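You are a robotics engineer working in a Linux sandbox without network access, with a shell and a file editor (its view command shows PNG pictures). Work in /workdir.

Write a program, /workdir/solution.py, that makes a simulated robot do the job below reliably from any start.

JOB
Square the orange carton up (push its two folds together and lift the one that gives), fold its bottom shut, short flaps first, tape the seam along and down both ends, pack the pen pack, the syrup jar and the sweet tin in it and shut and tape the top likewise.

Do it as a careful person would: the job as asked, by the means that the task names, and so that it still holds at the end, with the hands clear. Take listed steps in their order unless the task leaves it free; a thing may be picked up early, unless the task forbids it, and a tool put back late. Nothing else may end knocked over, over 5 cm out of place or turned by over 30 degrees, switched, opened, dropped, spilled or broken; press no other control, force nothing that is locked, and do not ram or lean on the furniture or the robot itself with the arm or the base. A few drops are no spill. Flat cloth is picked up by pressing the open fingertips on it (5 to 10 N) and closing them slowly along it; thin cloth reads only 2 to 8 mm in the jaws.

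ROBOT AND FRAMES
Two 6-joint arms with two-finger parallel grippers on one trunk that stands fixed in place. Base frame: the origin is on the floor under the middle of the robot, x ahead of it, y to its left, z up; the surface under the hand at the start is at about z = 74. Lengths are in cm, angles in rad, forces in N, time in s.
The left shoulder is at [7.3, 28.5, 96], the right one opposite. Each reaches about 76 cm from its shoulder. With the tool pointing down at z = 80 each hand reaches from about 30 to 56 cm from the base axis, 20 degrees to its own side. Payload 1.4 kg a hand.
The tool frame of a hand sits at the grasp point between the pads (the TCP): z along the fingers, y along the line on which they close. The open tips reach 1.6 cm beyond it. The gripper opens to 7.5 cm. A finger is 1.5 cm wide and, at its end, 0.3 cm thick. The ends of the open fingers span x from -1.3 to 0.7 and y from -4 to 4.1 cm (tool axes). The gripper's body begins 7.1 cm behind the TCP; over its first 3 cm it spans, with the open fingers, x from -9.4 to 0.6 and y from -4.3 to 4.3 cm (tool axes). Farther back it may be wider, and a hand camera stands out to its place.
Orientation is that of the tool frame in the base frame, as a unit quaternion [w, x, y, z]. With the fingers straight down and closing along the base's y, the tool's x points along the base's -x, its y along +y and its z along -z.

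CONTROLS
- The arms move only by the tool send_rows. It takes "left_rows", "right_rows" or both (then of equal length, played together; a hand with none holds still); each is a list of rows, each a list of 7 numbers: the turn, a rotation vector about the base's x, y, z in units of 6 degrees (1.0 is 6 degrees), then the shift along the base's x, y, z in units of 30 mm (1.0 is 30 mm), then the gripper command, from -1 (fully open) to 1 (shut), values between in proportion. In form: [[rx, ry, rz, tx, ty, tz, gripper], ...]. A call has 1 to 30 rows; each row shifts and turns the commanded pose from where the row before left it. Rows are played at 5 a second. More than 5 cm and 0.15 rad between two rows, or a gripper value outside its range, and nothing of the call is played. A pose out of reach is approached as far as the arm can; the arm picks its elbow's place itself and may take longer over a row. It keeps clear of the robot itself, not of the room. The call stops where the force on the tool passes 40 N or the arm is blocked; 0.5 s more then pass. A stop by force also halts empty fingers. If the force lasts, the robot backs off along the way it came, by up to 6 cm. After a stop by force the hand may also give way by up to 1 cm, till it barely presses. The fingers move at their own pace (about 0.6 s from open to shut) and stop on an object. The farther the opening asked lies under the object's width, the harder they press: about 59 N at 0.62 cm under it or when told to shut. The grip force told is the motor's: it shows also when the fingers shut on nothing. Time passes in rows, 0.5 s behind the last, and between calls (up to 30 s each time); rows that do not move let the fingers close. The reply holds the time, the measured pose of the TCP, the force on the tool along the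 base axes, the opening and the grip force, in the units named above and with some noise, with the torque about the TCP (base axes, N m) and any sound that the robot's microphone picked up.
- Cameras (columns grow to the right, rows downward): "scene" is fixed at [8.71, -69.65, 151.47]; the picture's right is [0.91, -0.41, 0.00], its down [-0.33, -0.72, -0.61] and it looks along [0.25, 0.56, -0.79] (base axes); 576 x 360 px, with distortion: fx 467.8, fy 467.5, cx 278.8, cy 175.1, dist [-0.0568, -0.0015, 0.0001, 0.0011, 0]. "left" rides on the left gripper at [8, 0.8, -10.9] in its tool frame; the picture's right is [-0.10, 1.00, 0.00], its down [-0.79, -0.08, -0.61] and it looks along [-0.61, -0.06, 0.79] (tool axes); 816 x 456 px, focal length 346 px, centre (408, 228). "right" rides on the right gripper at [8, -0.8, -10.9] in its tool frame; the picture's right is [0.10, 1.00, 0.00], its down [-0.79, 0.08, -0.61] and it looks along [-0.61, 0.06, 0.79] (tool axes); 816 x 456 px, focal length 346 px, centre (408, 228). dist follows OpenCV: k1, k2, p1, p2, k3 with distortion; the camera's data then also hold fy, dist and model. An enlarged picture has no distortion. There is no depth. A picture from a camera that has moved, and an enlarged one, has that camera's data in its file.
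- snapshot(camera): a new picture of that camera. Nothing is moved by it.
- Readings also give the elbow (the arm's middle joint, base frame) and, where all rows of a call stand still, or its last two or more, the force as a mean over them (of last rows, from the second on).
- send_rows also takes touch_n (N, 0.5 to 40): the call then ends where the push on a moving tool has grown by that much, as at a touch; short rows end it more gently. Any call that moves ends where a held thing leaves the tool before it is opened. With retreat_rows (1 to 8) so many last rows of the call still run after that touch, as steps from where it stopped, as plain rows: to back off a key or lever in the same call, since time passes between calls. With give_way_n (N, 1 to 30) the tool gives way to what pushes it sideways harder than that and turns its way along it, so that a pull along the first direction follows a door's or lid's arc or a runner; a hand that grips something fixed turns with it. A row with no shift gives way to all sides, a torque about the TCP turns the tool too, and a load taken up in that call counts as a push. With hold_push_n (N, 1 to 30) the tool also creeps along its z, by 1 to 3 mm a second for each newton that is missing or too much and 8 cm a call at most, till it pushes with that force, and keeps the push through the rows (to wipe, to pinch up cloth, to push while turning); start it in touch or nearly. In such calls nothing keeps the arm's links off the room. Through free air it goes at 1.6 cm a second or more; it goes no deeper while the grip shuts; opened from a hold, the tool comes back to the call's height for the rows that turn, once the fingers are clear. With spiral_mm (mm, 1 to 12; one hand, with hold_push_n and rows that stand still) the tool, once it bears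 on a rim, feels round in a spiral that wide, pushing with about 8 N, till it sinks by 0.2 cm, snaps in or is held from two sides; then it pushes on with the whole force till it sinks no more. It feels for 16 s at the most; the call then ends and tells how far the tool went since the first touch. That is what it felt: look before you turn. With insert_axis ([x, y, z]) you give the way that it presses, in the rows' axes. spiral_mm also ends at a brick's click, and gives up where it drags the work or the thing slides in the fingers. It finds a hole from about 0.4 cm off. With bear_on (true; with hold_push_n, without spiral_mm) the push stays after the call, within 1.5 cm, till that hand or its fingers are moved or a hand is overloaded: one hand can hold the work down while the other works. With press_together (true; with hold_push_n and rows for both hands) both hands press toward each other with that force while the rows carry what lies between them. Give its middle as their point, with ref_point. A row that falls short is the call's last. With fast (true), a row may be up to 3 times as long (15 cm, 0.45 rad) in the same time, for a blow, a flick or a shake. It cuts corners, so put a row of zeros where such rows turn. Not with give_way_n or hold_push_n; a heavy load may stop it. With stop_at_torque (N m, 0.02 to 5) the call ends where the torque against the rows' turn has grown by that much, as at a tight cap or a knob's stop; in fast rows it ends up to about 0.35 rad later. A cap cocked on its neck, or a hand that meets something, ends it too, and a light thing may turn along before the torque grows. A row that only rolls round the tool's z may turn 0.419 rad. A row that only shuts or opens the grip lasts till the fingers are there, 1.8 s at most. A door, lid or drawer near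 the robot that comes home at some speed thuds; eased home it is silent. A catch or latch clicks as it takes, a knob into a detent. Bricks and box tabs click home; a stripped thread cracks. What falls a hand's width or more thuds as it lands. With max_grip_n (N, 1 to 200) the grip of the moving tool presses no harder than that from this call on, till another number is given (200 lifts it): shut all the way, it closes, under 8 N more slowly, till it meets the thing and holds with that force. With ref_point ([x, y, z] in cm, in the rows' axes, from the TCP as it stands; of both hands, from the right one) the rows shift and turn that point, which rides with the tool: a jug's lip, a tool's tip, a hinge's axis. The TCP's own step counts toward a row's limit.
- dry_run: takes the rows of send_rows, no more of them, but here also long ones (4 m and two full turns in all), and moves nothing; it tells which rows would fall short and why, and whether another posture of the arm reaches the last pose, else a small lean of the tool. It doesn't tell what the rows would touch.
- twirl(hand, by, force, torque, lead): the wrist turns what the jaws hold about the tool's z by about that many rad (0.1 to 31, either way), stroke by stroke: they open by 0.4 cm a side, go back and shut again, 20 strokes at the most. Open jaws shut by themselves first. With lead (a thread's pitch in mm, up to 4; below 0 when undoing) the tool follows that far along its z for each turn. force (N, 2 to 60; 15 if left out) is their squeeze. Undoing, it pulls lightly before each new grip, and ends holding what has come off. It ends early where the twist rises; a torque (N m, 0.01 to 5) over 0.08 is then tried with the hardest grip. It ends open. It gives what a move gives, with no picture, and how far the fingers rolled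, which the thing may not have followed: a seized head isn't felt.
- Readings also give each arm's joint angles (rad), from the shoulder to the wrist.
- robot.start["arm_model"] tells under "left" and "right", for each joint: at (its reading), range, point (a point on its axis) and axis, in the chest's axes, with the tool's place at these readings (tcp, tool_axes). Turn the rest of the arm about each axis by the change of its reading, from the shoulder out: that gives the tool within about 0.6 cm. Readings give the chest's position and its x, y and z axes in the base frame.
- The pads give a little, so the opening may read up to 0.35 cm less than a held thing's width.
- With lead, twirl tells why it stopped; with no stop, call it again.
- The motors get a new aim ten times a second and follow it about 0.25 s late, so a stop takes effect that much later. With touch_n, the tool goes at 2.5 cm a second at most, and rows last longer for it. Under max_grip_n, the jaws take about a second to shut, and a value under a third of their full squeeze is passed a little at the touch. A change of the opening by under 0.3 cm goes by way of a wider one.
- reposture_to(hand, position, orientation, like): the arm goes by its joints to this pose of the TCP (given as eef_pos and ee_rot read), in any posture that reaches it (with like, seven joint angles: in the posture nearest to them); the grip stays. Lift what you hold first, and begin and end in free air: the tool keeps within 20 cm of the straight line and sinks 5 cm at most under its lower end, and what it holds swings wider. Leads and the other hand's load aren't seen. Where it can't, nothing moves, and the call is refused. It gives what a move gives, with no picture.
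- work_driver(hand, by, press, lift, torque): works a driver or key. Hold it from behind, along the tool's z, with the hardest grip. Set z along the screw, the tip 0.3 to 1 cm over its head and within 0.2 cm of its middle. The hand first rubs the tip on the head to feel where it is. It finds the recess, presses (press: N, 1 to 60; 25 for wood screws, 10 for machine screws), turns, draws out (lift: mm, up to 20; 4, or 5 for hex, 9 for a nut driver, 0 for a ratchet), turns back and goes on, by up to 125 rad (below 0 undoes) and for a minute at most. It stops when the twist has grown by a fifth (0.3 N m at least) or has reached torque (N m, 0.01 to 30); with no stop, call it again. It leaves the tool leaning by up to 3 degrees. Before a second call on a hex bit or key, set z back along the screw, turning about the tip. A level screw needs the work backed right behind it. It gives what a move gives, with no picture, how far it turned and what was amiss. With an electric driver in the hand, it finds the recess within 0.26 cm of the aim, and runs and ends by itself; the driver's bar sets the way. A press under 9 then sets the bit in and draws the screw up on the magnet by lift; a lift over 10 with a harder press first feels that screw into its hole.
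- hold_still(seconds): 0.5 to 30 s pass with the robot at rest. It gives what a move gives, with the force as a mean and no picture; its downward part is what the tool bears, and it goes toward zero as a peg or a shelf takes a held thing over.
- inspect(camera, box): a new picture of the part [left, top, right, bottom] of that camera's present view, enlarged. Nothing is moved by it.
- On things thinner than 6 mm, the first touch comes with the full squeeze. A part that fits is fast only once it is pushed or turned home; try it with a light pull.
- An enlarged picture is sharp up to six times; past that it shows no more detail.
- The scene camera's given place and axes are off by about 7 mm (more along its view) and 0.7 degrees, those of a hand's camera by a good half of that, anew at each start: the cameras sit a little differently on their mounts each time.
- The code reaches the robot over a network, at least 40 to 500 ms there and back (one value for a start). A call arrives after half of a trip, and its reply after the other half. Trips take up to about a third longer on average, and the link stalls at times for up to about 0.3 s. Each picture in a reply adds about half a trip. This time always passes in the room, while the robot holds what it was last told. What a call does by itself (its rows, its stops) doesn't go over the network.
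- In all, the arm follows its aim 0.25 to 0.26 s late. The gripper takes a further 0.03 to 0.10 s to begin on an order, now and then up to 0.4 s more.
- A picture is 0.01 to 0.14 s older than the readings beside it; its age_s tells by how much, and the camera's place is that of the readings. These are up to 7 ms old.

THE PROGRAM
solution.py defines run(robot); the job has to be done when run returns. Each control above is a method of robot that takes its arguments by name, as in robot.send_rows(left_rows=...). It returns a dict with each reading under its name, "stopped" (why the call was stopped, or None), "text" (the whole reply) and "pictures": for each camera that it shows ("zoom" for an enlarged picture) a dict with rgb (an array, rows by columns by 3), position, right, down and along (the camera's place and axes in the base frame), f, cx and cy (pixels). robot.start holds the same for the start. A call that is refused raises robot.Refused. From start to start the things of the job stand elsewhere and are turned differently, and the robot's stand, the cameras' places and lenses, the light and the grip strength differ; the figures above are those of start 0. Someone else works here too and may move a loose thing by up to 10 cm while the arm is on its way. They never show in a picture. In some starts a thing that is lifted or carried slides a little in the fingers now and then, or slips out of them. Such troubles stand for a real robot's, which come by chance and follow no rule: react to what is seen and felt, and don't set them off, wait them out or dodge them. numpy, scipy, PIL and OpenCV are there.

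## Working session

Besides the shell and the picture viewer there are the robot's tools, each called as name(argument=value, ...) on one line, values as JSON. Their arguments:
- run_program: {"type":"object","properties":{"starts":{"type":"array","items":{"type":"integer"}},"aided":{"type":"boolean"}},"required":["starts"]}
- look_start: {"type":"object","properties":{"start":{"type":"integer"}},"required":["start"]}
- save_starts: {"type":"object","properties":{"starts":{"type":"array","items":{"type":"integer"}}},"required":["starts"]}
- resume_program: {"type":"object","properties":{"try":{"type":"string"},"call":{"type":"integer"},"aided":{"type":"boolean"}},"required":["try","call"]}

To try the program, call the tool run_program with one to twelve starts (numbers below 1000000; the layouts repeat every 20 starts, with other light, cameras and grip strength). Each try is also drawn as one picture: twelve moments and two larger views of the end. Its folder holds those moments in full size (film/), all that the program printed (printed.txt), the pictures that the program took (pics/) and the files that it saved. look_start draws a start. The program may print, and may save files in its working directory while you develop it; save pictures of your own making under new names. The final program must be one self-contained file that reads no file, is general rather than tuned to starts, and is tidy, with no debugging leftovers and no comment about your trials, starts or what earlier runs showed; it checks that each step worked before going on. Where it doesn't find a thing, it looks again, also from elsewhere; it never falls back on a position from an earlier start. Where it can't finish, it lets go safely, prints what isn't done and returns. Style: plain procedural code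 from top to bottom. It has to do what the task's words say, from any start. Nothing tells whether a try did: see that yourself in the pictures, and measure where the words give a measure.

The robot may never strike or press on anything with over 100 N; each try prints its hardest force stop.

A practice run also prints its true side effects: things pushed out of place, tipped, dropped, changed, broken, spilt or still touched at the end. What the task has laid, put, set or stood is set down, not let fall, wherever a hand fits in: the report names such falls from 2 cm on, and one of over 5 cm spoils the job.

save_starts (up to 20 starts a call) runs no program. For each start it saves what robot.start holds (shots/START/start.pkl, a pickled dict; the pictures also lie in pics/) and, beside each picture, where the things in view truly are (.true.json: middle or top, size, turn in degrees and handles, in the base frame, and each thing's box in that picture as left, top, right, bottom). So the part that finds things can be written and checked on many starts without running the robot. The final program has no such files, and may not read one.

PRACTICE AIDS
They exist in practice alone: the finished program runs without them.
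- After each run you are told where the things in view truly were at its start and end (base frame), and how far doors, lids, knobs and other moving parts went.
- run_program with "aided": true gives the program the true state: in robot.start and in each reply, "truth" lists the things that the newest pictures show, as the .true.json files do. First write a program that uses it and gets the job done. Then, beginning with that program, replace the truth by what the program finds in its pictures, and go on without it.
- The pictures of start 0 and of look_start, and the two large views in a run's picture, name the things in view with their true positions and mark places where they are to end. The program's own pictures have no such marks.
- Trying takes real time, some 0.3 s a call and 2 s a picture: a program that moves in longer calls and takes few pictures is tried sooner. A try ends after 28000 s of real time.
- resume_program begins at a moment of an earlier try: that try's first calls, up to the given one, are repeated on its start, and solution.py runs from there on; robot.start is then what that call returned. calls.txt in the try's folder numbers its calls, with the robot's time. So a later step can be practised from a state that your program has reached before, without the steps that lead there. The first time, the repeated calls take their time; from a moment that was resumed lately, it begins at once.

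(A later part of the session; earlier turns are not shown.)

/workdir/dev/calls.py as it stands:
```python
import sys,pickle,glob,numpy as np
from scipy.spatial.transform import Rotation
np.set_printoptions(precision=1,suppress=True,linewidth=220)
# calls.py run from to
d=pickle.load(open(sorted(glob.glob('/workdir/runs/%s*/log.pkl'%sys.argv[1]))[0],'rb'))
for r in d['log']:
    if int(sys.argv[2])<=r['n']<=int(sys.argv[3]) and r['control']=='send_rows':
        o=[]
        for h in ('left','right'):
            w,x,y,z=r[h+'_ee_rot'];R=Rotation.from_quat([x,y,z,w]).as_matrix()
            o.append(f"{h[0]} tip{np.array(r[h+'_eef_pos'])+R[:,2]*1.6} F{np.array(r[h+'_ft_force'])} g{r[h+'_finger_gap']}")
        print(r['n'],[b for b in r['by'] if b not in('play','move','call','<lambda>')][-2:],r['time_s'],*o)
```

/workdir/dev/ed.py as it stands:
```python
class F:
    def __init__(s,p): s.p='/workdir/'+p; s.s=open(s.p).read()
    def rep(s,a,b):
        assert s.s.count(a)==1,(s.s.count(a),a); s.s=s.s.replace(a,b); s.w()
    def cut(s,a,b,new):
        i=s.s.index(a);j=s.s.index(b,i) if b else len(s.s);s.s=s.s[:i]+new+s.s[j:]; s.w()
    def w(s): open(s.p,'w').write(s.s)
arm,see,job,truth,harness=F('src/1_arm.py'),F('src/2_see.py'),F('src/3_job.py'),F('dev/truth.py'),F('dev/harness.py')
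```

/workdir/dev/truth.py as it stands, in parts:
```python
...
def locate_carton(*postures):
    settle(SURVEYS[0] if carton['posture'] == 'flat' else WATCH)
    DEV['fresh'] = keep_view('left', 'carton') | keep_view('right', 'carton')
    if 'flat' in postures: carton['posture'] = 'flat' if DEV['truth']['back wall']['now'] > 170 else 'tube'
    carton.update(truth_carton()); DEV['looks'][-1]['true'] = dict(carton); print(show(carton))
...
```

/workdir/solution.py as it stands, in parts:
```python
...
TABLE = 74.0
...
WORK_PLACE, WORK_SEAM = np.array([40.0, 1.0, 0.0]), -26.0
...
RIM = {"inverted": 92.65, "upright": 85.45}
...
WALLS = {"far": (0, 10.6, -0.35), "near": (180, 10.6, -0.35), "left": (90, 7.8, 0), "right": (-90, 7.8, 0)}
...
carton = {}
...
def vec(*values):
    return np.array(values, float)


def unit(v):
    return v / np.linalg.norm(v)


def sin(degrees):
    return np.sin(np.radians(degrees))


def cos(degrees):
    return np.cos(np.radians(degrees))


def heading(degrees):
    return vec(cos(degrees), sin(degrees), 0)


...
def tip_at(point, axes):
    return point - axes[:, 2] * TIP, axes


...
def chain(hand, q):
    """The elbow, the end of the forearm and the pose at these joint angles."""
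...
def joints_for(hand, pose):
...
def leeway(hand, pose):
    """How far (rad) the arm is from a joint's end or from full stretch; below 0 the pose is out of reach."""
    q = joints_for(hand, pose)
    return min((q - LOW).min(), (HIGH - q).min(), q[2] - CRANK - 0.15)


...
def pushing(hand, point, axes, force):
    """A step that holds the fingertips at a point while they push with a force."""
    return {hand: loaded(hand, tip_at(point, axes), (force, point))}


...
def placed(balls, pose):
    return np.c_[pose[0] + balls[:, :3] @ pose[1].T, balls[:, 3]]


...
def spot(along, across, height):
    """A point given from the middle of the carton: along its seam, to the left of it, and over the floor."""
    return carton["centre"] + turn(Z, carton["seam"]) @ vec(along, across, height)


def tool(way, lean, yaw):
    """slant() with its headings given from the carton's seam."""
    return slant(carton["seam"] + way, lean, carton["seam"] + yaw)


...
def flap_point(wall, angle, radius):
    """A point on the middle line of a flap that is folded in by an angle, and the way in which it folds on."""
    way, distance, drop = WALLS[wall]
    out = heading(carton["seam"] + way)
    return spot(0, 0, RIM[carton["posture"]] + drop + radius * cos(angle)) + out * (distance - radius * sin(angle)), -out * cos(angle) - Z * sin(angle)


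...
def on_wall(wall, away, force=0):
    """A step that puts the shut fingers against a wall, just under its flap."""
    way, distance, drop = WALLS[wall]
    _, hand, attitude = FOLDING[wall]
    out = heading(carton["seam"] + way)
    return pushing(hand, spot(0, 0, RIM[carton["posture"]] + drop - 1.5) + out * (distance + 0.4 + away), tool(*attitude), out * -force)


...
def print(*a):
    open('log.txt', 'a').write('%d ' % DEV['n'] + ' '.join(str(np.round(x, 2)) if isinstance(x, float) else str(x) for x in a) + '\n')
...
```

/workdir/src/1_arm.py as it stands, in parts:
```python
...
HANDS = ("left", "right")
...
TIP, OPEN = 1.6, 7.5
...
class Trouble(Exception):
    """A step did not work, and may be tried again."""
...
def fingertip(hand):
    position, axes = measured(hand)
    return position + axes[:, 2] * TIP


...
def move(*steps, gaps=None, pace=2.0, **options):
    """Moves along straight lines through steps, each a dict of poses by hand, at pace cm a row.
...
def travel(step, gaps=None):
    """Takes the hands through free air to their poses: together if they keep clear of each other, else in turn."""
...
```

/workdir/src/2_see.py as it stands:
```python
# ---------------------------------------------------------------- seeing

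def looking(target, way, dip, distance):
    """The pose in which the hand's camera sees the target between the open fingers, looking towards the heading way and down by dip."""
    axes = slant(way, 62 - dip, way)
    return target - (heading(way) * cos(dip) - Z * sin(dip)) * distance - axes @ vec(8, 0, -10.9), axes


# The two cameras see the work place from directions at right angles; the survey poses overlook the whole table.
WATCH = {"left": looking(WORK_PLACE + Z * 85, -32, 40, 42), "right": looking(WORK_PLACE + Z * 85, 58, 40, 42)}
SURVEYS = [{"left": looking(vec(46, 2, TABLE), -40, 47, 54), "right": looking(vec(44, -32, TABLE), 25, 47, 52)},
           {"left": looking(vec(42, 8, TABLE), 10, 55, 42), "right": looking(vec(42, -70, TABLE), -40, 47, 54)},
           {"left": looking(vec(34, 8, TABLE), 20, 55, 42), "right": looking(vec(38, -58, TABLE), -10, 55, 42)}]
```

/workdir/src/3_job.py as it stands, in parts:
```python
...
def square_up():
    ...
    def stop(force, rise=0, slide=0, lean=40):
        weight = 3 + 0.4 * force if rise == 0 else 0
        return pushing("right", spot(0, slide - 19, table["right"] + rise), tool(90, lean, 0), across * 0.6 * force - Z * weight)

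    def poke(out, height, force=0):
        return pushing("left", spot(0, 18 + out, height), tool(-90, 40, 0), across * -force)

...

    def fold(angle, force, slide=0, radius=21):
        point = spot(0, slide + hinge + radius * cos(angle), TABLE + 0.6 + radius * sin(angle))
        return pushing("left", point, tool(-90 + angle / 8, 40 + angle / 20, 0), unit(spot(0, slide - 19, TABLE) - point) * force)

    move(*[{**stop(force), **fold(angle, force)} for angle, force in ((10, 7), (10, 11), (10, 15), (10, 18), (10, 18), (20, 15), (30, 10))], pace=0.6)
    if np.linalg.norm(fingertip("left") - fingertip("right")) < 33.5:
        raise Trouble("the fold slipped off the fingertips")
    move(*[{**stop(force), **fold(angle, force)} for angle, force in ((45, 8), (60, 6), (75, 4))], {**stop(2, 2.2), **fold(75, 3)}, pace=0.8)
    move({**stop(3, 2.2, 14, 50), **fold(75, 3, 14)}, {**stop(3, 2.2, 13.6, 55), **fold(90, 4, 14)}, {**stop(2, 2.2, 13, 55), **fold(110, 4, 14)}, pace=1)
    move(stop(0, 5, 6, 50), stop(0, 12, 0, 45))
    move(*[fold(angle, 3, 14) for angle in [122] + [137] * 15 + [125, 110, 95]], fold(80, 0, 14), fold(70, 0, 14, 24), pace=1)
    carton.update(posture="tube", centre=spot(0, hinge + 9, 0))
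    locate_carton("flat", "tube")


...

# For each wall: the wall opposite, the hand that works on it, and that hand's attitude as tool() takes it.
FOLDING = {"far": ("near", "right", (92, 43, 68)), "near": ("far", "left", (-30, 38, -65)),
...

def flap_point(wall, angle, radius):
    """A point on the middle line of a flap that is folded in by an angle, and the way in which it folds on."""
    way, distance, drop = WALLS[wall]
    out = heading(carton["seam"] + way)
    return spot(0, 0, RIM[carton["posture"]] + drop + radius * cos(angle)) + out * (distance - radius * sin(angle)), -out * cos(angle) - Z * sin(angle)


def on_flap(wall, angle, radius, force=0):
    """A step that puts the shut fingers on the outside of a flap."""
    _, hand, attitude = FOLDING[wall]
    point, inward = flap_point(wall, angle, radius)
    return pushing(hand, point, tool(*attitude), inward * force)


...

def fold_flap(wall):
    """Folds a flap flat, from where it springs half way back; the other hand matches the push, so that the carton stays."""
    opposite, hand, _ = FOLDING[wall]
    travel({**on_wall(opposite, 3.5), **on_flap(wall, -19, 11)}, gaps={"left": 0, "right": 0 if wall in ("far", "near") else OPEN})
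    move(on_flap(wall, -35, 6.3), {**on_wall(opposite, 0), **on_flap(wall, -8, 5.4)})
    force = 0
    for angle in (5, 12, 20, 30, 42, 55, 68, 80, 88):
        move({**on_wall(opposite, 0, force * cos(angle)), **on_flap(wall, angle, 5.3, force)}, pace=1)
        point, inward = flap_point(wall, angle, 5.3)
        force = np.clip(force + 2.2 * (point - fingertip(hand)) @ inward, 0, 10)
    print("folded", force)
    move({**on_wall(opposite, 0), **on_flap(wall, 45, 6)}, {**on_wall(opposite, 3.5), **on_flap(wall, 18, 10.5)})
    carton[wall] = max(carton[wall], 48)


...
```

```bash
cd /workdir && cat dev/geo.py dev/mock.py; python3 dev/calls.py 066_start0 88 99
```

```text
import sys
sys.path.insert(0,'/workdir/dev')
from kin import *
np.set_printoptions(precision=2,suppress=True,linewidth=200)
def heading(deg): return vec(np.cos(np.radians(deg)), np.sin(np.radians(deg)), 0)
def down(yaw): return turn(Z, yaw) @ aim(-Z, Y)
def slant(way,lean,yaw):
    "fingers lean so that the tips point toward heading 'way'; yaw as for down()"
    return turn(heading(way+90),-lean)@down(yaw)
def at(p,R): return (p-R[:,2]*1.6,R)
def seg(a,b,n): return [vec(*a)+(vec(*b)-vec(*a))*k/(n-1) for k in range(n)]
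def hand_points(h,gap=0):
    s=1 if h=='left' else -1;P=[]
    for y in(-4.3,0,4.3): P+=[(*p,0) for p in seg((-9.4,y,-7.1),(.6,y,-7.1),5)]
    for sy in(-1,1):
        P+=[(*p,0) for p in seg((.6,sy*(gap/2+.5),-2.5),(.6,sy*min(gap/2+2,4.3),-7),3)]
        P+=[(*p,0) for p in seg((-2.5,sy*(gap/2+.5),-2.5),(-6,sy*min(gap/2+2,4.3),-7),3)]
    P+=[(8,.8*s,-10.9,1.8),(5,0,-12,.6),(2,0,-13,.6),(-4.4,0,-12,3.2),(-4.4,0,-16.6,4.2)]
    return np.array(P,float)
def links(h,p,R):
    q=ik(h,p,R);R0=rot_z(q[0]);el=BASE[h]+R0@(2*X+rot_y(q[1])@Z*UPPER);w4=el+R0@rot_y(q[1]+q[2]-BEND)@Z*FORE
    return el,w4
def body(h,p,R,gap=0):
    H=hand_points(h,gap);el,w4=links(h,p,R)
    return np.vstack([np.c_[p+H[:,:3]@R.T,H[:,3]]]+[[*(w4*(1-a)+el*a),4] for a in(0,.2,.4,.6,.8,1)])
def panel_gap(B,panels):
    m=99
    for o,a,b in panels:
        d=B[:,:3]-o;u=np.clip(d@a/(a@a),0,1);v=np.clip(d@b/(b@b),0,1)
        m=min(m,(np.linalg.norm(d-u[:,None]*a-v[:,None]*b,axis=1)-B[:,3]).min())
    return m
def carton(c,seam,top,near=0,far=0,left=0,right=0):
    "c: xy; top: z of the long flaps' hinge"
    s,w=heading(seam),heading(seam+90);c=vec(c[0],c[1],top);out=[]
    for n,t,dn,dt,a,dz in((-s,w,10.5,7.5,near,-.35),(s,w,10.5,7.5,far,-.35),(w,s,7.5,10.5,left,0),(-w,s,7.5,10.5,right,0)):
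        o=c+n*dn-t*dt+Z*dz;a=np.radians(a)
        out+=[(o,t*2*dt,Z*(TABLE-o[2])),(o,t*2*dt,7.5*(Z*np.cos(a)-n*np.sin(a)))]
    return out
def guard(h,p,R):
    s=1 if h=='left' else -1;el,w4=links(h,p,R)
    T=np.array([(0,0,0,1),(-1,0,-3,1.5),(-8,4,-7.5,1.8),(-8,-4,-7.5,1.8),(-1,4,-7.5,1.8),(-1,-4,-7.5,1.8),(-4.4,0,-9,5),(-4.6,0,-17.4,7),(8,.8*s,-10.9,2),(4,0,-12,1.5)])
    return np.vstack([np.c_[p+T[:,:3]@R.T,T[:,3]]]+[[*(w4*(1-a)+el*a),4.5] for a in(0,.25,.5,.75,1)])
def apart(A,B): return (np.linalg.norm(A[:,None,:3]-B[None,:,:3],axis=2)-A[:,None,3]-B[None,:,3]).min()
ROLLER=vec(14.15,-5,0)
def gun_axes(fwd,theta):
    f=heading(fwd);t=np.radians(theta)
    gx=-Z*np.cos(t)+f*np.sin(t);gy=-Z*np.sin(t)-f*np.cos(t)
    return np.column_stack([gx,gy,np.cross(gx,gy)])
def gun_tool(p,Rg,grip,beta): return p+Rg@(grip-ROLLER),Rg@turn(Y,-beta)@aim(-Z,Y)
def gun_body(p,Rg):
    T=np.array([(x,-2,0,1.9) for x in np.arange(-14,-2,2)]+[(3.6+3.5*np.cos(a),.85+3.5*np.sin(a),z,2.1) for a in np.arange(0,6.2,.7) for z in(-1,1)]+[(x,-3.5,-1.5,1.5) for x in(-3,0,9,12)]+[(14,-5,z,1.3) for z in(-1.6,0,1.6)])
    return np.c_[p+(T[:,:3]-ROLLER)@Rg.T,T[:,3]]
import sys,time,os;sys.path.insert(0,'/workdir');os.chdir('/tmp')
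import solution as S
from solution import *
import builtins;print=builtins.print;S.print=lambda*a:None
M={}
def play(paths,**o):
    for i in range(max(map(len,paths.values()))):
        for h,p in paths.items(): state['pose'][h],state['gap'][h]=p[i]
        B={h:arm_balls(h,joints_for(h,state['pose'][h])) for h in HANDS}
        for h in paths:
            c=clearances(B[h],B[HANDS[h=='left']]).min(1);tr='travel' in [f.name for f in traceback.extract_stack()]
            v=np.r_[leeway(h,state['pose'][h])*10,c[0]+4,c[1],(state['pose'][h][0]+state['pose'][h][1]@vec(-4.6,0,-17.4))[0],c[3],c[4] if tr else 99,c[5]+1]
            M[h]=np.minimum(M.get(h,99),v)
        M['rows']=M.get('rows',0)+1
S.play=play;S.measured=lambda h:state['pose'][h];S.call=lambda*a,**k:None;S.look_closely=lambda*a:True
class Soft(Exception):
    pass
state.update(heard='',skew=0,adrift=set(),load={h:np.zeros((0,4)) for h in HANDS},gap=dict.fromkeys(HANDS,OPEN))
state['reply']=dict(left_gripper_force=0,right_gripper_force=0);state['rest']=WATCH;S.locate_carton=lambda*a:None;carton['shear']=0;S.keep_view=lambda*a:None;state['pose']=dict(state['rest'])
def t(name,f,*a):
    M.clear();t0=time.time()
    try: f(*a);rest()
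    except Trouble as e: print('  TROUBLE',e,[f'{f.name}:{f.lineno}' for f in traceback.extract_tb(e.__traceback__)][1:]);state['pose']=dict(state['rest']);state['load']={h:np.zeros((0,4)) for h in HANDS}
    print('%-12s'%name,'%.1fs'%(time.time()-t0),M.get('rows'),*[f'{h[0]}{M[h]}' for h in HANDS if h in M])
if __name__=='__main__':
    print('leeway*10 table plate wristx leaflet carton(travel) other')
    t('survey',settle,SURVEYS[0])
    for x in(35,40):
        carton.update(posture='flat',centre=vec(x,-10,0),seam=0)
        S.fingertip=lambda h:vec(x,-10.5+18.5*SIDE[h],74.3);t('square',square_up)
        S.fingertip=lambda h:heading(carton['seam']+90)*8*SIDE[h];t('upend',carry,'inverted')
    for p in('inverted','upright'):
        S.fingertip=lambda h:heading(carton['seam']+90)*8*SIDE[h]
        if p=='upright':
            t('turn',carry,'on end');t('turn',carry,'upright')
            things.update({'pen pack':(vec(42,20,0),0),'syrup jar':(vec(30,20,0),0),'sweet tin':(vec(55,18,0),0)})
            for n in PACKING: S.opening=lambda h:GOODS[n][1];print(parking_merit(n,*things[n]));t(n,pack,n)
        t('carry',carry,p)
        for w in WALLS: t('fold '+w,fold_flap,w)
        for w in('far','near'): S.opening=lambda h:1.3;t('crease '+w,crease,w)
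        S.opening=lambda h:2.2;things[GUN]=(vec(40,-60,0),0);t('gun',shift,'right',GUN,GUN_STAND)
        S.fingertip=lambda h:Z*RIM[p];t('tape',tape)
88 ['fold_flap', 'travel'] 175.4 l tip[25.8  6.9 91.3] F[-1.1  3.2 -2. ] g0.0 r tip[ 51.9  -4.  103.3] F[-3.  -1.  -1.6] g0.0
89 ['shut_flap', 'fold_flap'] 177.1 l tip[28.6  5.6 90.9] F[-3.1  2.4 -1.9] g0.0 r tip[49.4 -3.3 97.7] F[10.5  3.4  3.2] g0.0
90 ['shut_flap', 'fold_flap'] 178.2 l tip[28.6  5.6 90.9] F[-2.8  0.7 -0.7] g0.0 r tip[48.7 -3.  97.7] F[6.1 0.5 0.7] g0.0
91 ['shut_flap', 'fold_flap'] 179.3 l tip[28.6  5.6 90.9] F[ 3.2 -2.6  1.5] g0.0 r tip[48.1 -2.7 97.7] F[9.6 1.7 3.5] g0.0
92 ['shut_flap', 'fold_flap'] 180.4 l tip[28.6  5.6 90.9] F[-1.6  1.5 -0.3] g0.0 r tip[47.8 -2.5 97.7] F[ 7.6 -0.3  2.5] g0.0
93 ['shut_flap', 'fold_flap'] 181.7 l tip[28.6  5.6 90.9] F[-3.6  3.  -1.8] g0.0 r tip[47.3 -2.3 97.6] F[ 8.6 -1.3  3.8] g0.0
94 ['shut_flap', 'fold_flap'] 182.9 l tip[28.6  5.5 90.9] F[-6.9  3.6 -2.4] g0.0 r tip[45.1 -1.6 96.2] F[-0.2 -3.2  2.4] g0.0
95 ['shut_flap', 'fold_flap'] 184.0 l tip[28.6  5.5 90.9] F[-2.5 -1.2  1.7] g0.0 r tip[44.2 -1.4 95.1] F[4.4 0.6 4.8] g0.0
96 ['shut_flap', 'fold_flap'] 185.1 l tip[28.6  5.5 90.8] F[-0.6 -0.5  1.5] g0.0 r tip[44.4 -1.3 95. ] F[-1.1 -2.   7.1] g0.0
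97 ['shut_flap', 'fold_flap'] 186.3 l tip[28.5  5.5 90.9] F[ 3.  -2.8  1.1] g0.0 r tip[44.9 -1.  95.1] F[ 2.6  0.1 13. ] g0.0
98 ['shut_flap', 'fold_flap'] 187.6 l tip[28.6  5.5 90.9] F[-3.   4.3 -3.5] g0.0 r tip[45.2 -1.1 94.9] F[ 0.8 -0.6 17.3] g0.0
99 ['shut_flap', 'fold_flap'] 189.9 l tip[25.7  6.7 91.1] F[1.6 0.3 0.6] g0.0 r tip[ 45.7  -1.8 102.6] F[-9.9 -4.  -4.3] g0.0
```

```bash
cd /workdir && cat > dev/clear.py <<'E'
import sys,os;sys.path.insert(0,'/workdir');os.chdir('/tmp')
import solution as S
from solution import *
import builtins;print=builtins.print
def _pts(gap):
    P=[]
    for x in np.linspace(-9.4,.6,9):
        for y in np.linspace(-4.3,4.3,7):
            for z in(-7.1,-8.6,-10.1):
                if z==-7.1 or abs(y)>4 or x<-9 or x>0: P.append((x,y,z,0))
    for sy in(-1,1):
        for t in np.linspace(0,1,8):
            z=1.6-8.7*t
            for x in np.linspace(.65,-1.3-4.7*t,3): P.append((x,sy*min(gap/2+.3+1.7*t,4.3),z,0))
    P+=[(8,0,-10.9,2.2),(5,0,-12,1),(3.5,0,-12.5,1),(2,0,-13,1),(.5,0,-13,1),(-4.4,0,-12,3.4),(-4.4,0,-16.6,4.2)]
    return np.array(P,float)
PT={}
def points(h,pose,gap=0):
    if gap not in PT: PT[gap]=_pts(gap)
    el,fo,_=chain(h,joints_for(h,pose))
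    return np.vstack([placed(PT[gap],pose)]+[[*(fo+(el-fo)*a),4] for a in(0,.25,.5,.75,1)])
def panels(skip=(),**ang):
    out={}
    for w,(way,d,drop) in WALLS.items():
        n=heading(carton['seam']+way);t=heading(carton['seam']+way+90);half=7.6 if d>9 else 10.6
        o=spot(0,0,RIM[carton['posture']]+drop)+n*d-t*half;a=ang.get(w,0)
        out[w+' wall']=(o,t*2*half,Z*(TABLE-o[2]));out[w]=(o,t*2*half,7.5*(Z*cos(a)-n*sin(a)))
    return [v for k,v in out.items() if k not in skip]
def pgap(B,panels):
    m=99
    for o,a,b in panels:
        d=B[:,:3]-o;u=np.clip(d@a/(a@a),0,1);v=np.clip(d@b/(b@b),0,1)
        m=min(m,(np.linalg.norm(d-u[:,None]*a-v[:,None]*b,axis=1)-B[:,3]).min())
    return m
def wrist(p): return p[0]+p[1]@vec(-4.6,0,-17.4)
VAR=[(vec(dx,dy,0),ds) for dx,dy in((2,1),(-2,-1),(1,-2),(-1,2)) for ds in(-8,8)]
def worst(f,postures=('inverted','upright')):
    m=None
    for p in postures:
        for d,s in VAR:
            carton.update(posture=p,centre=WORK_PLACE+d,seam=WORK_SEAM+s);v=np.array(f(),float);m=v if m is None else np.minimum(m,v)
    carton.update(posture='inverted',centre=WORK_PLACE,seam=WORK_SEAM);return m
carton.update(posture='inverted',centre=WORK_PLACE,seam=WORK_SEAM)
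E
cat > /tmp/a.py <<'E'
from clear import *
for ang,r,F in((-19,10.5,0),(-30,6.3,0),(10,5.3,6),(45,5.3,8),(88,5.3,9)):
    res=[]
    for way in range(0,141,15):
      for lean in range(5,61,6):
        for yaw in range(20,141,15):
            p,n=flap_point('far',ang,r);A=tool(way,lean,yaw)
            if leeway('right',tip_at(p,A))<.05: continue
            B=points('right',tip_at(p,A));g=pgap(B,panels(['far']))
            Bf=B[np.linalg.norm(B[:,:3]-p,axis=1)>2]
            a0=max(ang,0);q,nn=flap_point('far',a0,3.75);rad=unit(flap_point('far',a0,5)[0]-q)
            over=(np.abs((Bf[:,:3]-q)@rad)<3.75+Bf[:,3])&(np.abs((Bf[:,:3]-q)@heading(carton['seam']+90))<7.5+Bf[:,3])
            own=(-(Bf[over,:3]-q)@nn-Bf[over,3]).min(initial=9)
            if g<.8 or own<-.3: continue
            def f():
                p,n=flap_point('far',ang,r);pose=pushing('right',p,tool(way,lean,yaw),n*F)['right']
                return min(leeway('right',pose),leeway('right',tip_at(p,tool(way,lean,yaw)))),np.linalg.norm(wrist(pose)-wrist(on_wall('near',0,F*cos(ang))['left']))
            lw,wr=worst(f,('inverted',))
            res.append((min(lw*15,g,wr-14,own+2),way,lean,yaw,lw,g,own,wr))
    print(ang);[print(np.round(x,2).tolist()) for x in sorted(res)[::-1][:7]]
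E
time PYTHONPATH=dev python3 /tmp/a.py
```

```text
Traceback (most recent call last):
  File "/tmp/a.py", line 1, in <module>
    from clear import *
  File "/workdir/dev/clear.py", line 2, in <module>
    import solution as S
  File "/workdir/solution.py", line 9, in <module>
    import cv2
ModuleNotFoundError: No module named 'cv2'

real	0m0.057s
user	0m0.055s
sys	0m0.000s
```

```bash
cd /workdir && echo $PYTHONPATH; printf '#!/bin/bash\nPYTHONPATH=/workdir/dev:$PYTHONPATH OMP_NUM_THREADS=1 exec python3 "$@"\n' > py; chmod +x py; time ./py /tmp/a.py
```

```text
-19
[6.96, 45.0, 41.0, 95.0, 0.53, 6.96, 9.0, 27.19]
[6.87, 45.0, 35.0, 140.0, 0.48, 6.87, 9.0, 25.53]
[6.76, 60.0, 41.0, 95.0, 0.49, 6.76, 9.0, 30.34]
[6.74, 30.0, 41.0, 110.0, 0.51, 6.74, 9.0, 23.53]
[6.73, 60.0, 35.0, 140.0, 0.48, 6.73, 9.0, 28.22]
[6.58, 30.0, 47.0, 95.0, 0.68, 6.58, 9.0, 23.09]
[6.56, 45.0, 35.0, 125.0, 0.44, 6.97, 9.0, 26.28]
-30
[4.1, 75.0, 35.0, 95.0, 0.28, 4.28, 2.1, 32.38]
[3.94, 90.0, 47.0, 65.0, 0.32, 3.94, 2.16, 38.34]
[3.89, 75.0, 41.0, 80.0, 0.52, 3.99, 1.89, 33.44]
[3.8, 60.0, 35.0, 95.0, 0.48, 4.25, 1.8, 29.39]
[3.68, 90.0, 53.0, 50.0, 0.54, 3.68, 2.13, 39.78]
[3.63, 60.0, 35.0, 80.0, 0.38, 4.01, 1.63, 30.58]
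[3.61, 75.0, 41.0, 65.0, 0.45, 3.61, 1.77, 34.61]
10
[2.32, 105.0, 41.0, 125.0, 0.25, 2.61, 0.32, 30.46]
[2.11, 105.0, 41.0, 110.0, 0.16, 3.21, 0.11, 31.28]
[2.1, 105.0, 47.0, 110.0, 0.35, 2.44, 0.1, 32.2]
[1.94, 105.0, 47.0, 95.0, 0.28, 2.87, -0.06, 33.14]
[1.94, 105.0, 47.0, 125.0, 0.41, 1.94, 0.31, 31.4]
[1.93, 105.0, 53.0, 95.0, 0.46, 2.1, -0.07, 34.05]
[1.92, 90.0, 35.0, 20.0, 0.16, 2.17, -0.08, 33.61]
45
[3.09, 75.0, 29.0, 65.0, 0.34, 3.09, 1.38, 25.05]
[2.92, 60.0, 29.0, 80.0, 0.44, 3.32, 0.92, 21.36]
[2.78, 90.0, 29.0, 95.0, 0.23, 3.81, 0.78, 25.21]
[2.77, 60.0, 23.0, 20.0, 0.19, 2.77, 0.78, 26.01]
[2.75, 60.0, 23.0, 80.0, 0.18, 3.66, 0.92, 21.98]
[2.74, 45.0, 23.0, 80.0, 0.18, 3.59, 0.74, 20.21]
[2.74, 90.0, 29.0, 80.0, 0.19, 3.76, 0.74, 26.35]
88
[2.43, 105.0, 29.0, 95.0, 0.31, 2.43, 1.84, 28.03]
[2.32, 60.0, 29.0, 95.0, 0.68, 2.32, 1.65, 20.63]
[2.28, 90.0, 23.0, 95.0, 0.33, 2.28, 1.87, 25.22]
[2.25, 75.0, 29.0, 95.0, 0.63, 2.25, 1.71, 23.14]
[2.2, 75.0, 23.0, 95.0, 0.44, 2.2, 1.76, 23.2]
[2.2, 90.0, 23.0, 80.0, 0.3, 2.2, 1.9, 26.41]
[2.15, 90.0, 29.0, 95.0, 0.51, 2.15, 1.8, 25.68]
real	0m14.212s
user	0m14.125s
sys	0m0.052s
```

```bash
cd /workdir && cat > /tmp/e.py <<'E'
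from ed import *
job.cut('# For each wall: the wall opposite','def flap_point','''# For each wall: the wall opposite, the hand that works on it, and that hand's attitudes, as tool() takes them, at the standing and the folded flap.
FOLDING = {"far": ("near", "right", vec(88, 44, 85), vec(75, 29, 85)), "near": ("far", "left", vec(-30, 38, -65), vec(-30, 38, -65)),
           "left": ("right", "left", vec(-55, 48, 10), vec(-55, 48, 10)), "right": ("left", "right", vec(90, 42, 90), vec(90, 42, 90))}


''')
job.rep('''    _, hand, attitude = FOLDING[wall]
    point, inward = flap_point(wall, angle, radius)
    return pushing(hand, point, tool(*attitude), inward * force)''','''    _, hand, standing, folded = FOLDING[wall]
    point, inward = flap_point(wall, angle, radius)
    return pushing(hand, point, tool(*standing + (folded - standing) * np.clip(angle / 50, 0, 1)), inward * force)''')
job.rep('''    _, hand, attitude = FOLDING[wall]
    out =''','''    _, hand, attitude, _ = FOLDING[wall]
    out =''')
job.rep('opposite, hand, _ = FOLDING[wall]','opposite, hand = FOLDING[wall][:2]')
E
./py /tmp/e.py; echo "def experiment(): steps(0,4)" | ./mk; cat > /tmp/a.py <<'E'
from clear import *
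done={}
for w in WALLS:
    o,h=FOLDING[w][:2];oh=FOLDING[o][1];gap=OPEN if w=='right' else 0
    print(w,'leeway, gap, own, wrists | stop leeway, gap')
    for ang,r,F in((-19,11,0),(-35,6.3,0),(-8,5.4,0),(12,5.3,6),(30,5.3,8),(55,5.3,9),(88,5.3,10),(45,6,0),(18,10.5,0)):
        def f():
            p,n=flap_point(w,ang,r);ideal=on_flap(w,ang,r)[h];pose=on_flap(w,ang,r,F)[h];st=on_wall(o,0,F*cos(ang))[oh]
            B=points(h,ideal,gap);g=pgap(B,panels([w]+list(done)*(ang>70),**done))
            Bf=B[np.linalg.norm(B[:,:3]-p,axis=1)>2]
            a0=max(ang,0);q,nn=flap_point(w,a0,3.75);rad=unit(flap_point(w,a0,5)[0]-q)
            over=(np.abs((Bf[:,:3]-q)@rad)<3.75+Bf[:,3])&(np.abs((Bf[:,:3]-q)@np.cross(rad,nn))<7.5+Bf[:,3])
            own=(-(Bf[over,:3]-q)@nn-Bf[over,3]).min(initial=9)
            B2=points(oh,on_wall(o,0)[oh],OPEN if o=='right' else 0);B2=B2[(B2[:,:3]-on_wall(o,0)[oh][0])@st[1][:,2]<-2]
            return min(leeway(h,pose),leeway(h,ideal)),g,own,np.linalg.norm(wrist(pose)-wrist(st)),min(leeway(oh,st),leeway(oh,on_wall(o,3.5)[oh])),pgap(B2,panels(**done))
        print('  ',ang,np.round(worst(f),2).tolist())
    done[w]=90 if w in('far','near') else 50
E
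./py /tmp/a.py
```

```text
far leeway, gap, own, wrists | stop leeway, gap
   -19 [-0.87, 4.13, 2.95, 37.79, 0.33, 0.66]
   -35 [0.34, 3.62, 2.45, 36.57, 0.33, 0.66]
   -8 [0.59, 3.37, -0.14, 33.96, 0.33, 0.66]
   12 [0.55, 3.5, -0.64, 28.32, 0.33, 0.95]
   30 [0.46, 3.85, -0.1, 24.88, 0.33, 0.95]
   55 [0.41, 3.37, 0.83, 22.69, 0.33, 0.95]
   88 [0.6, 2.43, 1.76, 23.65, 0.33, 0.66]
   45 [0.54, 3.94, 1.64, 26.32, 0.33, 0.66]
   18 [0.45, 6.75, 9.0, 30.5, 0.33, 0.66]
near leeway, gap, own, wrists | stop leeway, gap
   -19 [0.61, 8.07, 9.0, 38.06, 0.65, 0.31]
   -35 [0.54, 6.08, 3.3, 36.73, 0.65, 0.31]
   -8 [0.62, 5.05, 1.31, 34.13, 0.65, 0.31]
   12 [0.68, 4.8, 0.15, 30.64, 0.65, 0.31]
   30 [0.71, 4.72, 0.82, 28.61, 0.65, 0.31]
   55 [0.72, 3.1, 1.6, 27.28, 0.65, 0.31]
   88 [0.66, 2.2, 1.43, 28.39, 0.65, 0.31]
   45 [0.76, 3.53, 1.66, 29.4, 0.65, 0.31]
   18 [0.7, 7.12, 9.0, 31.96, 0.65, 0.31]
left leeway, gap, own, wrists | stop leeway, gap
   -19 [-0.05, 10.63, 9.0, 42.88, 0.48, 0.43]
   -35 [0.22, 5.99, 4.36, 42.14, 0.48, 0.43]
   -8 [0.34, 5.0, 1.5, 39.32, 0.48, 0.43]
   12 [0.38, 4.9, 1.14, 34.8, 0.48, 0.76]
   30 [0.45, 4.93, 1.64, 32.79, 0.48, 0.76]
   55 [0.57, 3.9, 1.86, 31.89, 0.48, 0.76]
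   88 [0.72, 2.88, 1.0, 33.06, 0.48, 0.43]
   45 [0.57, 4.88, 1.93, 34.28, 0.48, 0.43]
   18 [0.29, 10.1, 9.0, 36.16, 0.48, 0.43]
right leeway, gap, own, wrists | stop leeway, gap
   -19 [0.55, 10.76, 9.0, 44.53, 0.48, 2.27]
   -35 [0.66, 6.25, 2.65, 43.09, 0.48, 2.27]
   -8 [0.75, 5.07, -0.21, 40.37, 0.48, 2.27]
   12 [0.8, 4.79, -0.76, 36.61, 0.48, 2.27]
   30 [0.84, 4.5, -0.4, 34.35, 0.48, 3.11]
   55 [0.85, 2.96, -0.08, 32.75, 0.48, 2.27]
   88 [0.8, 3.43, -0.42, 33.37, 0.48, 2.27]
   45 [0.88, 4.16, -0.07, 35.28, 0.48, 2.27]
   18 [0.65, 8.26, 9.0, 38.05, 0.48, 2.27]
```

```bash
cd /workdir && cat > /tmp/e.py <<'E'
from ed import *
job.rep('vec(88, 44, 85)','vec(84, 46, 66)')
job.cut('    def poke(out, height, force=0):','    move(*[{**stop(force), **fold(angle, force)} for angle, force in ((45','''    def poke(out, height, force=0, weight=0):
        return pushing("left", spot(0, 18 + out, height), tool(-90, 40, 0), across * -force - Z * weight)

    def span():
        return np.linalg.norm(fingertip("left") - fingertip("right"))

    travel({**stop(0, 4), **poke(2, TABLE + 4)}, gaps={"left": 0, "right": 0.75})
    move({**stop(0, 1), **poke(2, TABLE + 1)}, {**stop(0, -1.7), **poke(2, TABLE - 1.7)}, pace=1)
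    table = {hand: fingertip(hand)[2] + 0.1 for hand in HANDS}
    height = table["left"] + 0.2
    for out in (2, 1.5, 1, 0.5, 0):
        move({**stop(0), **poke(out, height)}, pace=1)
        height += 0.8 * (table["left"] + 0.08 - fingertip("left")[2])
    move({**stop(0), **poke(-0.7, height)}, {**stop(2), **poke(-0.9, height, 2)}, pace=0.5)
    # The folds give only if they are pushed at the height of their hinges, which is where a fingertip that rests on the table meets them.
    out = (fingertip("left") - carton["centre"]) @ across - 18
    for back in (0, 0.4, 0.8, 1.2):
        move({**stop(0), **poke(out + back, table["left"], 0, 5)}, pace=0.5)
        print("down", back, fingertip("left")[2] - table["left"], span())
        if fingertip("left")[2] < table["left"] + 0.08:
            break
    out = (fingertip("left") - carton["centre"]) @ across - 18
    move(*[{**stop(force), **poke(out, table["left"], force, weight)} for force, weight in ((3, 2), (6, 1))], pace=0.5)
    hinge, width = (fingertip("left") - carton["centre"]) @ across - 21, span()
    print("pushed", fingertip("left")[2] - table["left"], span())
    if width < 35.5:
        raise Trouble("a fingertip rode over the carton's fold")

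    def fold(angle, force, slide=0, radius=21):
        point = spot(0, slide + hinge + radius * cos(angle), TABLE + 0.6 + radius * sin(angle))
        return pushing("left", point, tool(-90 + angle / 8, 40 + angle / 20, 0), unit(spot(0, slide - 19, TABLE) - point) * force)

    for most in (15, 20, 25):
        move(*[{**stop(force), **fold(angle, force)} for angle, force in ((10, 7), (10, 11), (10, most), (10, most), (20, 14), (30, 10))], pace=0.6)
        print("lifted", most, width - span(), fingertip("left")[2] - table["left"])
        if span() < width - 0.7:
            break
    else:
        move(*[{**stop(force), **fold(angle, force)} for angle, force in ((10, 6), (0, 3), (0, 0))], pace=0.6)
        raise Trouble("the folds did not give")
    if span() < 33.5:
        raise Trouble("the fold slipped off the fingertips")
''')
job.rep('''    fold_flap(wall)
    locate_carton()
    if wall in ("far", "near"):
''','''    if carton[wall] < 38:
        fold_flap(wall)
        locate_carton()
    if wall in ("far", "near") and carton[wall] >= 38:
''')
E
./py /tmp/e.py; echo "def experiment(): steps(0,4)" | ./mk; ./py /tmp/a.py | head -10
```

```text
far leeway, gap, own, wrists | stop leeway, gap
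   -19 [-0.37, 6.17, 9.0, 38.27, 0.33, 0.66]
   -35 [0.46, 3.76, 2.46, 37.14, 0.33, 0.66]
   -8 [0.67, 2.85, -0.41, 34.54, 0.33, 0.66]
   12 [0.62, 2.94, -0.83, 28.83, 0.33, 0.95]
   30 [0.49, 3.55, -0.19, 25.18, 0.33, 0.95]
   55 [0.41, 3.37, 0.83, 22.69, 0.33, 0.95]
   88 [0.6, 2.43, 1.76, 23.65, 0.33, 0.66]
   45 [0.55, 3.89, 1.61, 26.39, 0.33, 0.66]
   18 [0.51, 6.5, 9.0, 30.87, 0.33, 0.66]
```

```bash
cd /workdir && cat > /tmp/b.py <<'E'
from clear import *
for att in ((72,44,80),(76,48,80),(80,50,75),(84,52,70),(72,40,80),(75,46,70),(80,50,60)):
    def f():
        return [leeway('right',tip_at(flap_point('far',a,r)[0],tool(*att))) for a,r in((-19,11),(-25,10),(-30,9.5))]
    print(att,np.round(worst(f),2).tolist())
E
./py /tmp/b.py
```

```text
(72, 44, 80) [0.35, 0.4, 0.42]
(76, 48, 80) [0.49, 0.53, 0.54]
(80, 50, 75) [0.46, 0.5, 0.51]
(84, 52, 70) [0.42, 0.45, 0.46]
(72, 40, 80) [-0.25, 0.06, 0.1]
(75, 46, 70) [0.35, 0.39, 0.41]
(80, 50, 60) [0.4, 0.44, 0.44]
```

```bash
cd /workdir && sed -i 's/vec(84, 46, 66)/vec(82, 50, 78)/' src/3_job.py; echo "def experiment(): steps(0,4)" | ./mk; ./py /tmp/a.py | head -10
```

```text
far leeway, gap, own, wrists | stop leeway, gap
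   -19 [0.42, 5.9, 9.0, 36.95, 0.33, 0.66]
   -35 [0.72, 2.84, 2.1, 35.87, 0.33, 0.66]
   -8 [0.88, 2.72, -0.76, 33.31, 0.33, 0.66]
   12 [0.76, 2.82, -0.86, 27.95, 0.33, 0.95]
   30 [0.56, 3.5, -0.23, 24.71, 0.33, 0.95]
   55 [0.41, 3.37, 0.83, 22.69, 0.33, 0.95]
   88 [0.6, 2.43, 1.76, 23.65, 0.33, 0.66]
   45 [0.56, 3.91, 1.61, 26.26, 0.33, 0.66]
   18 [0.64, 6.46, 9.0, 30.05, 0.33, 0.66]
```

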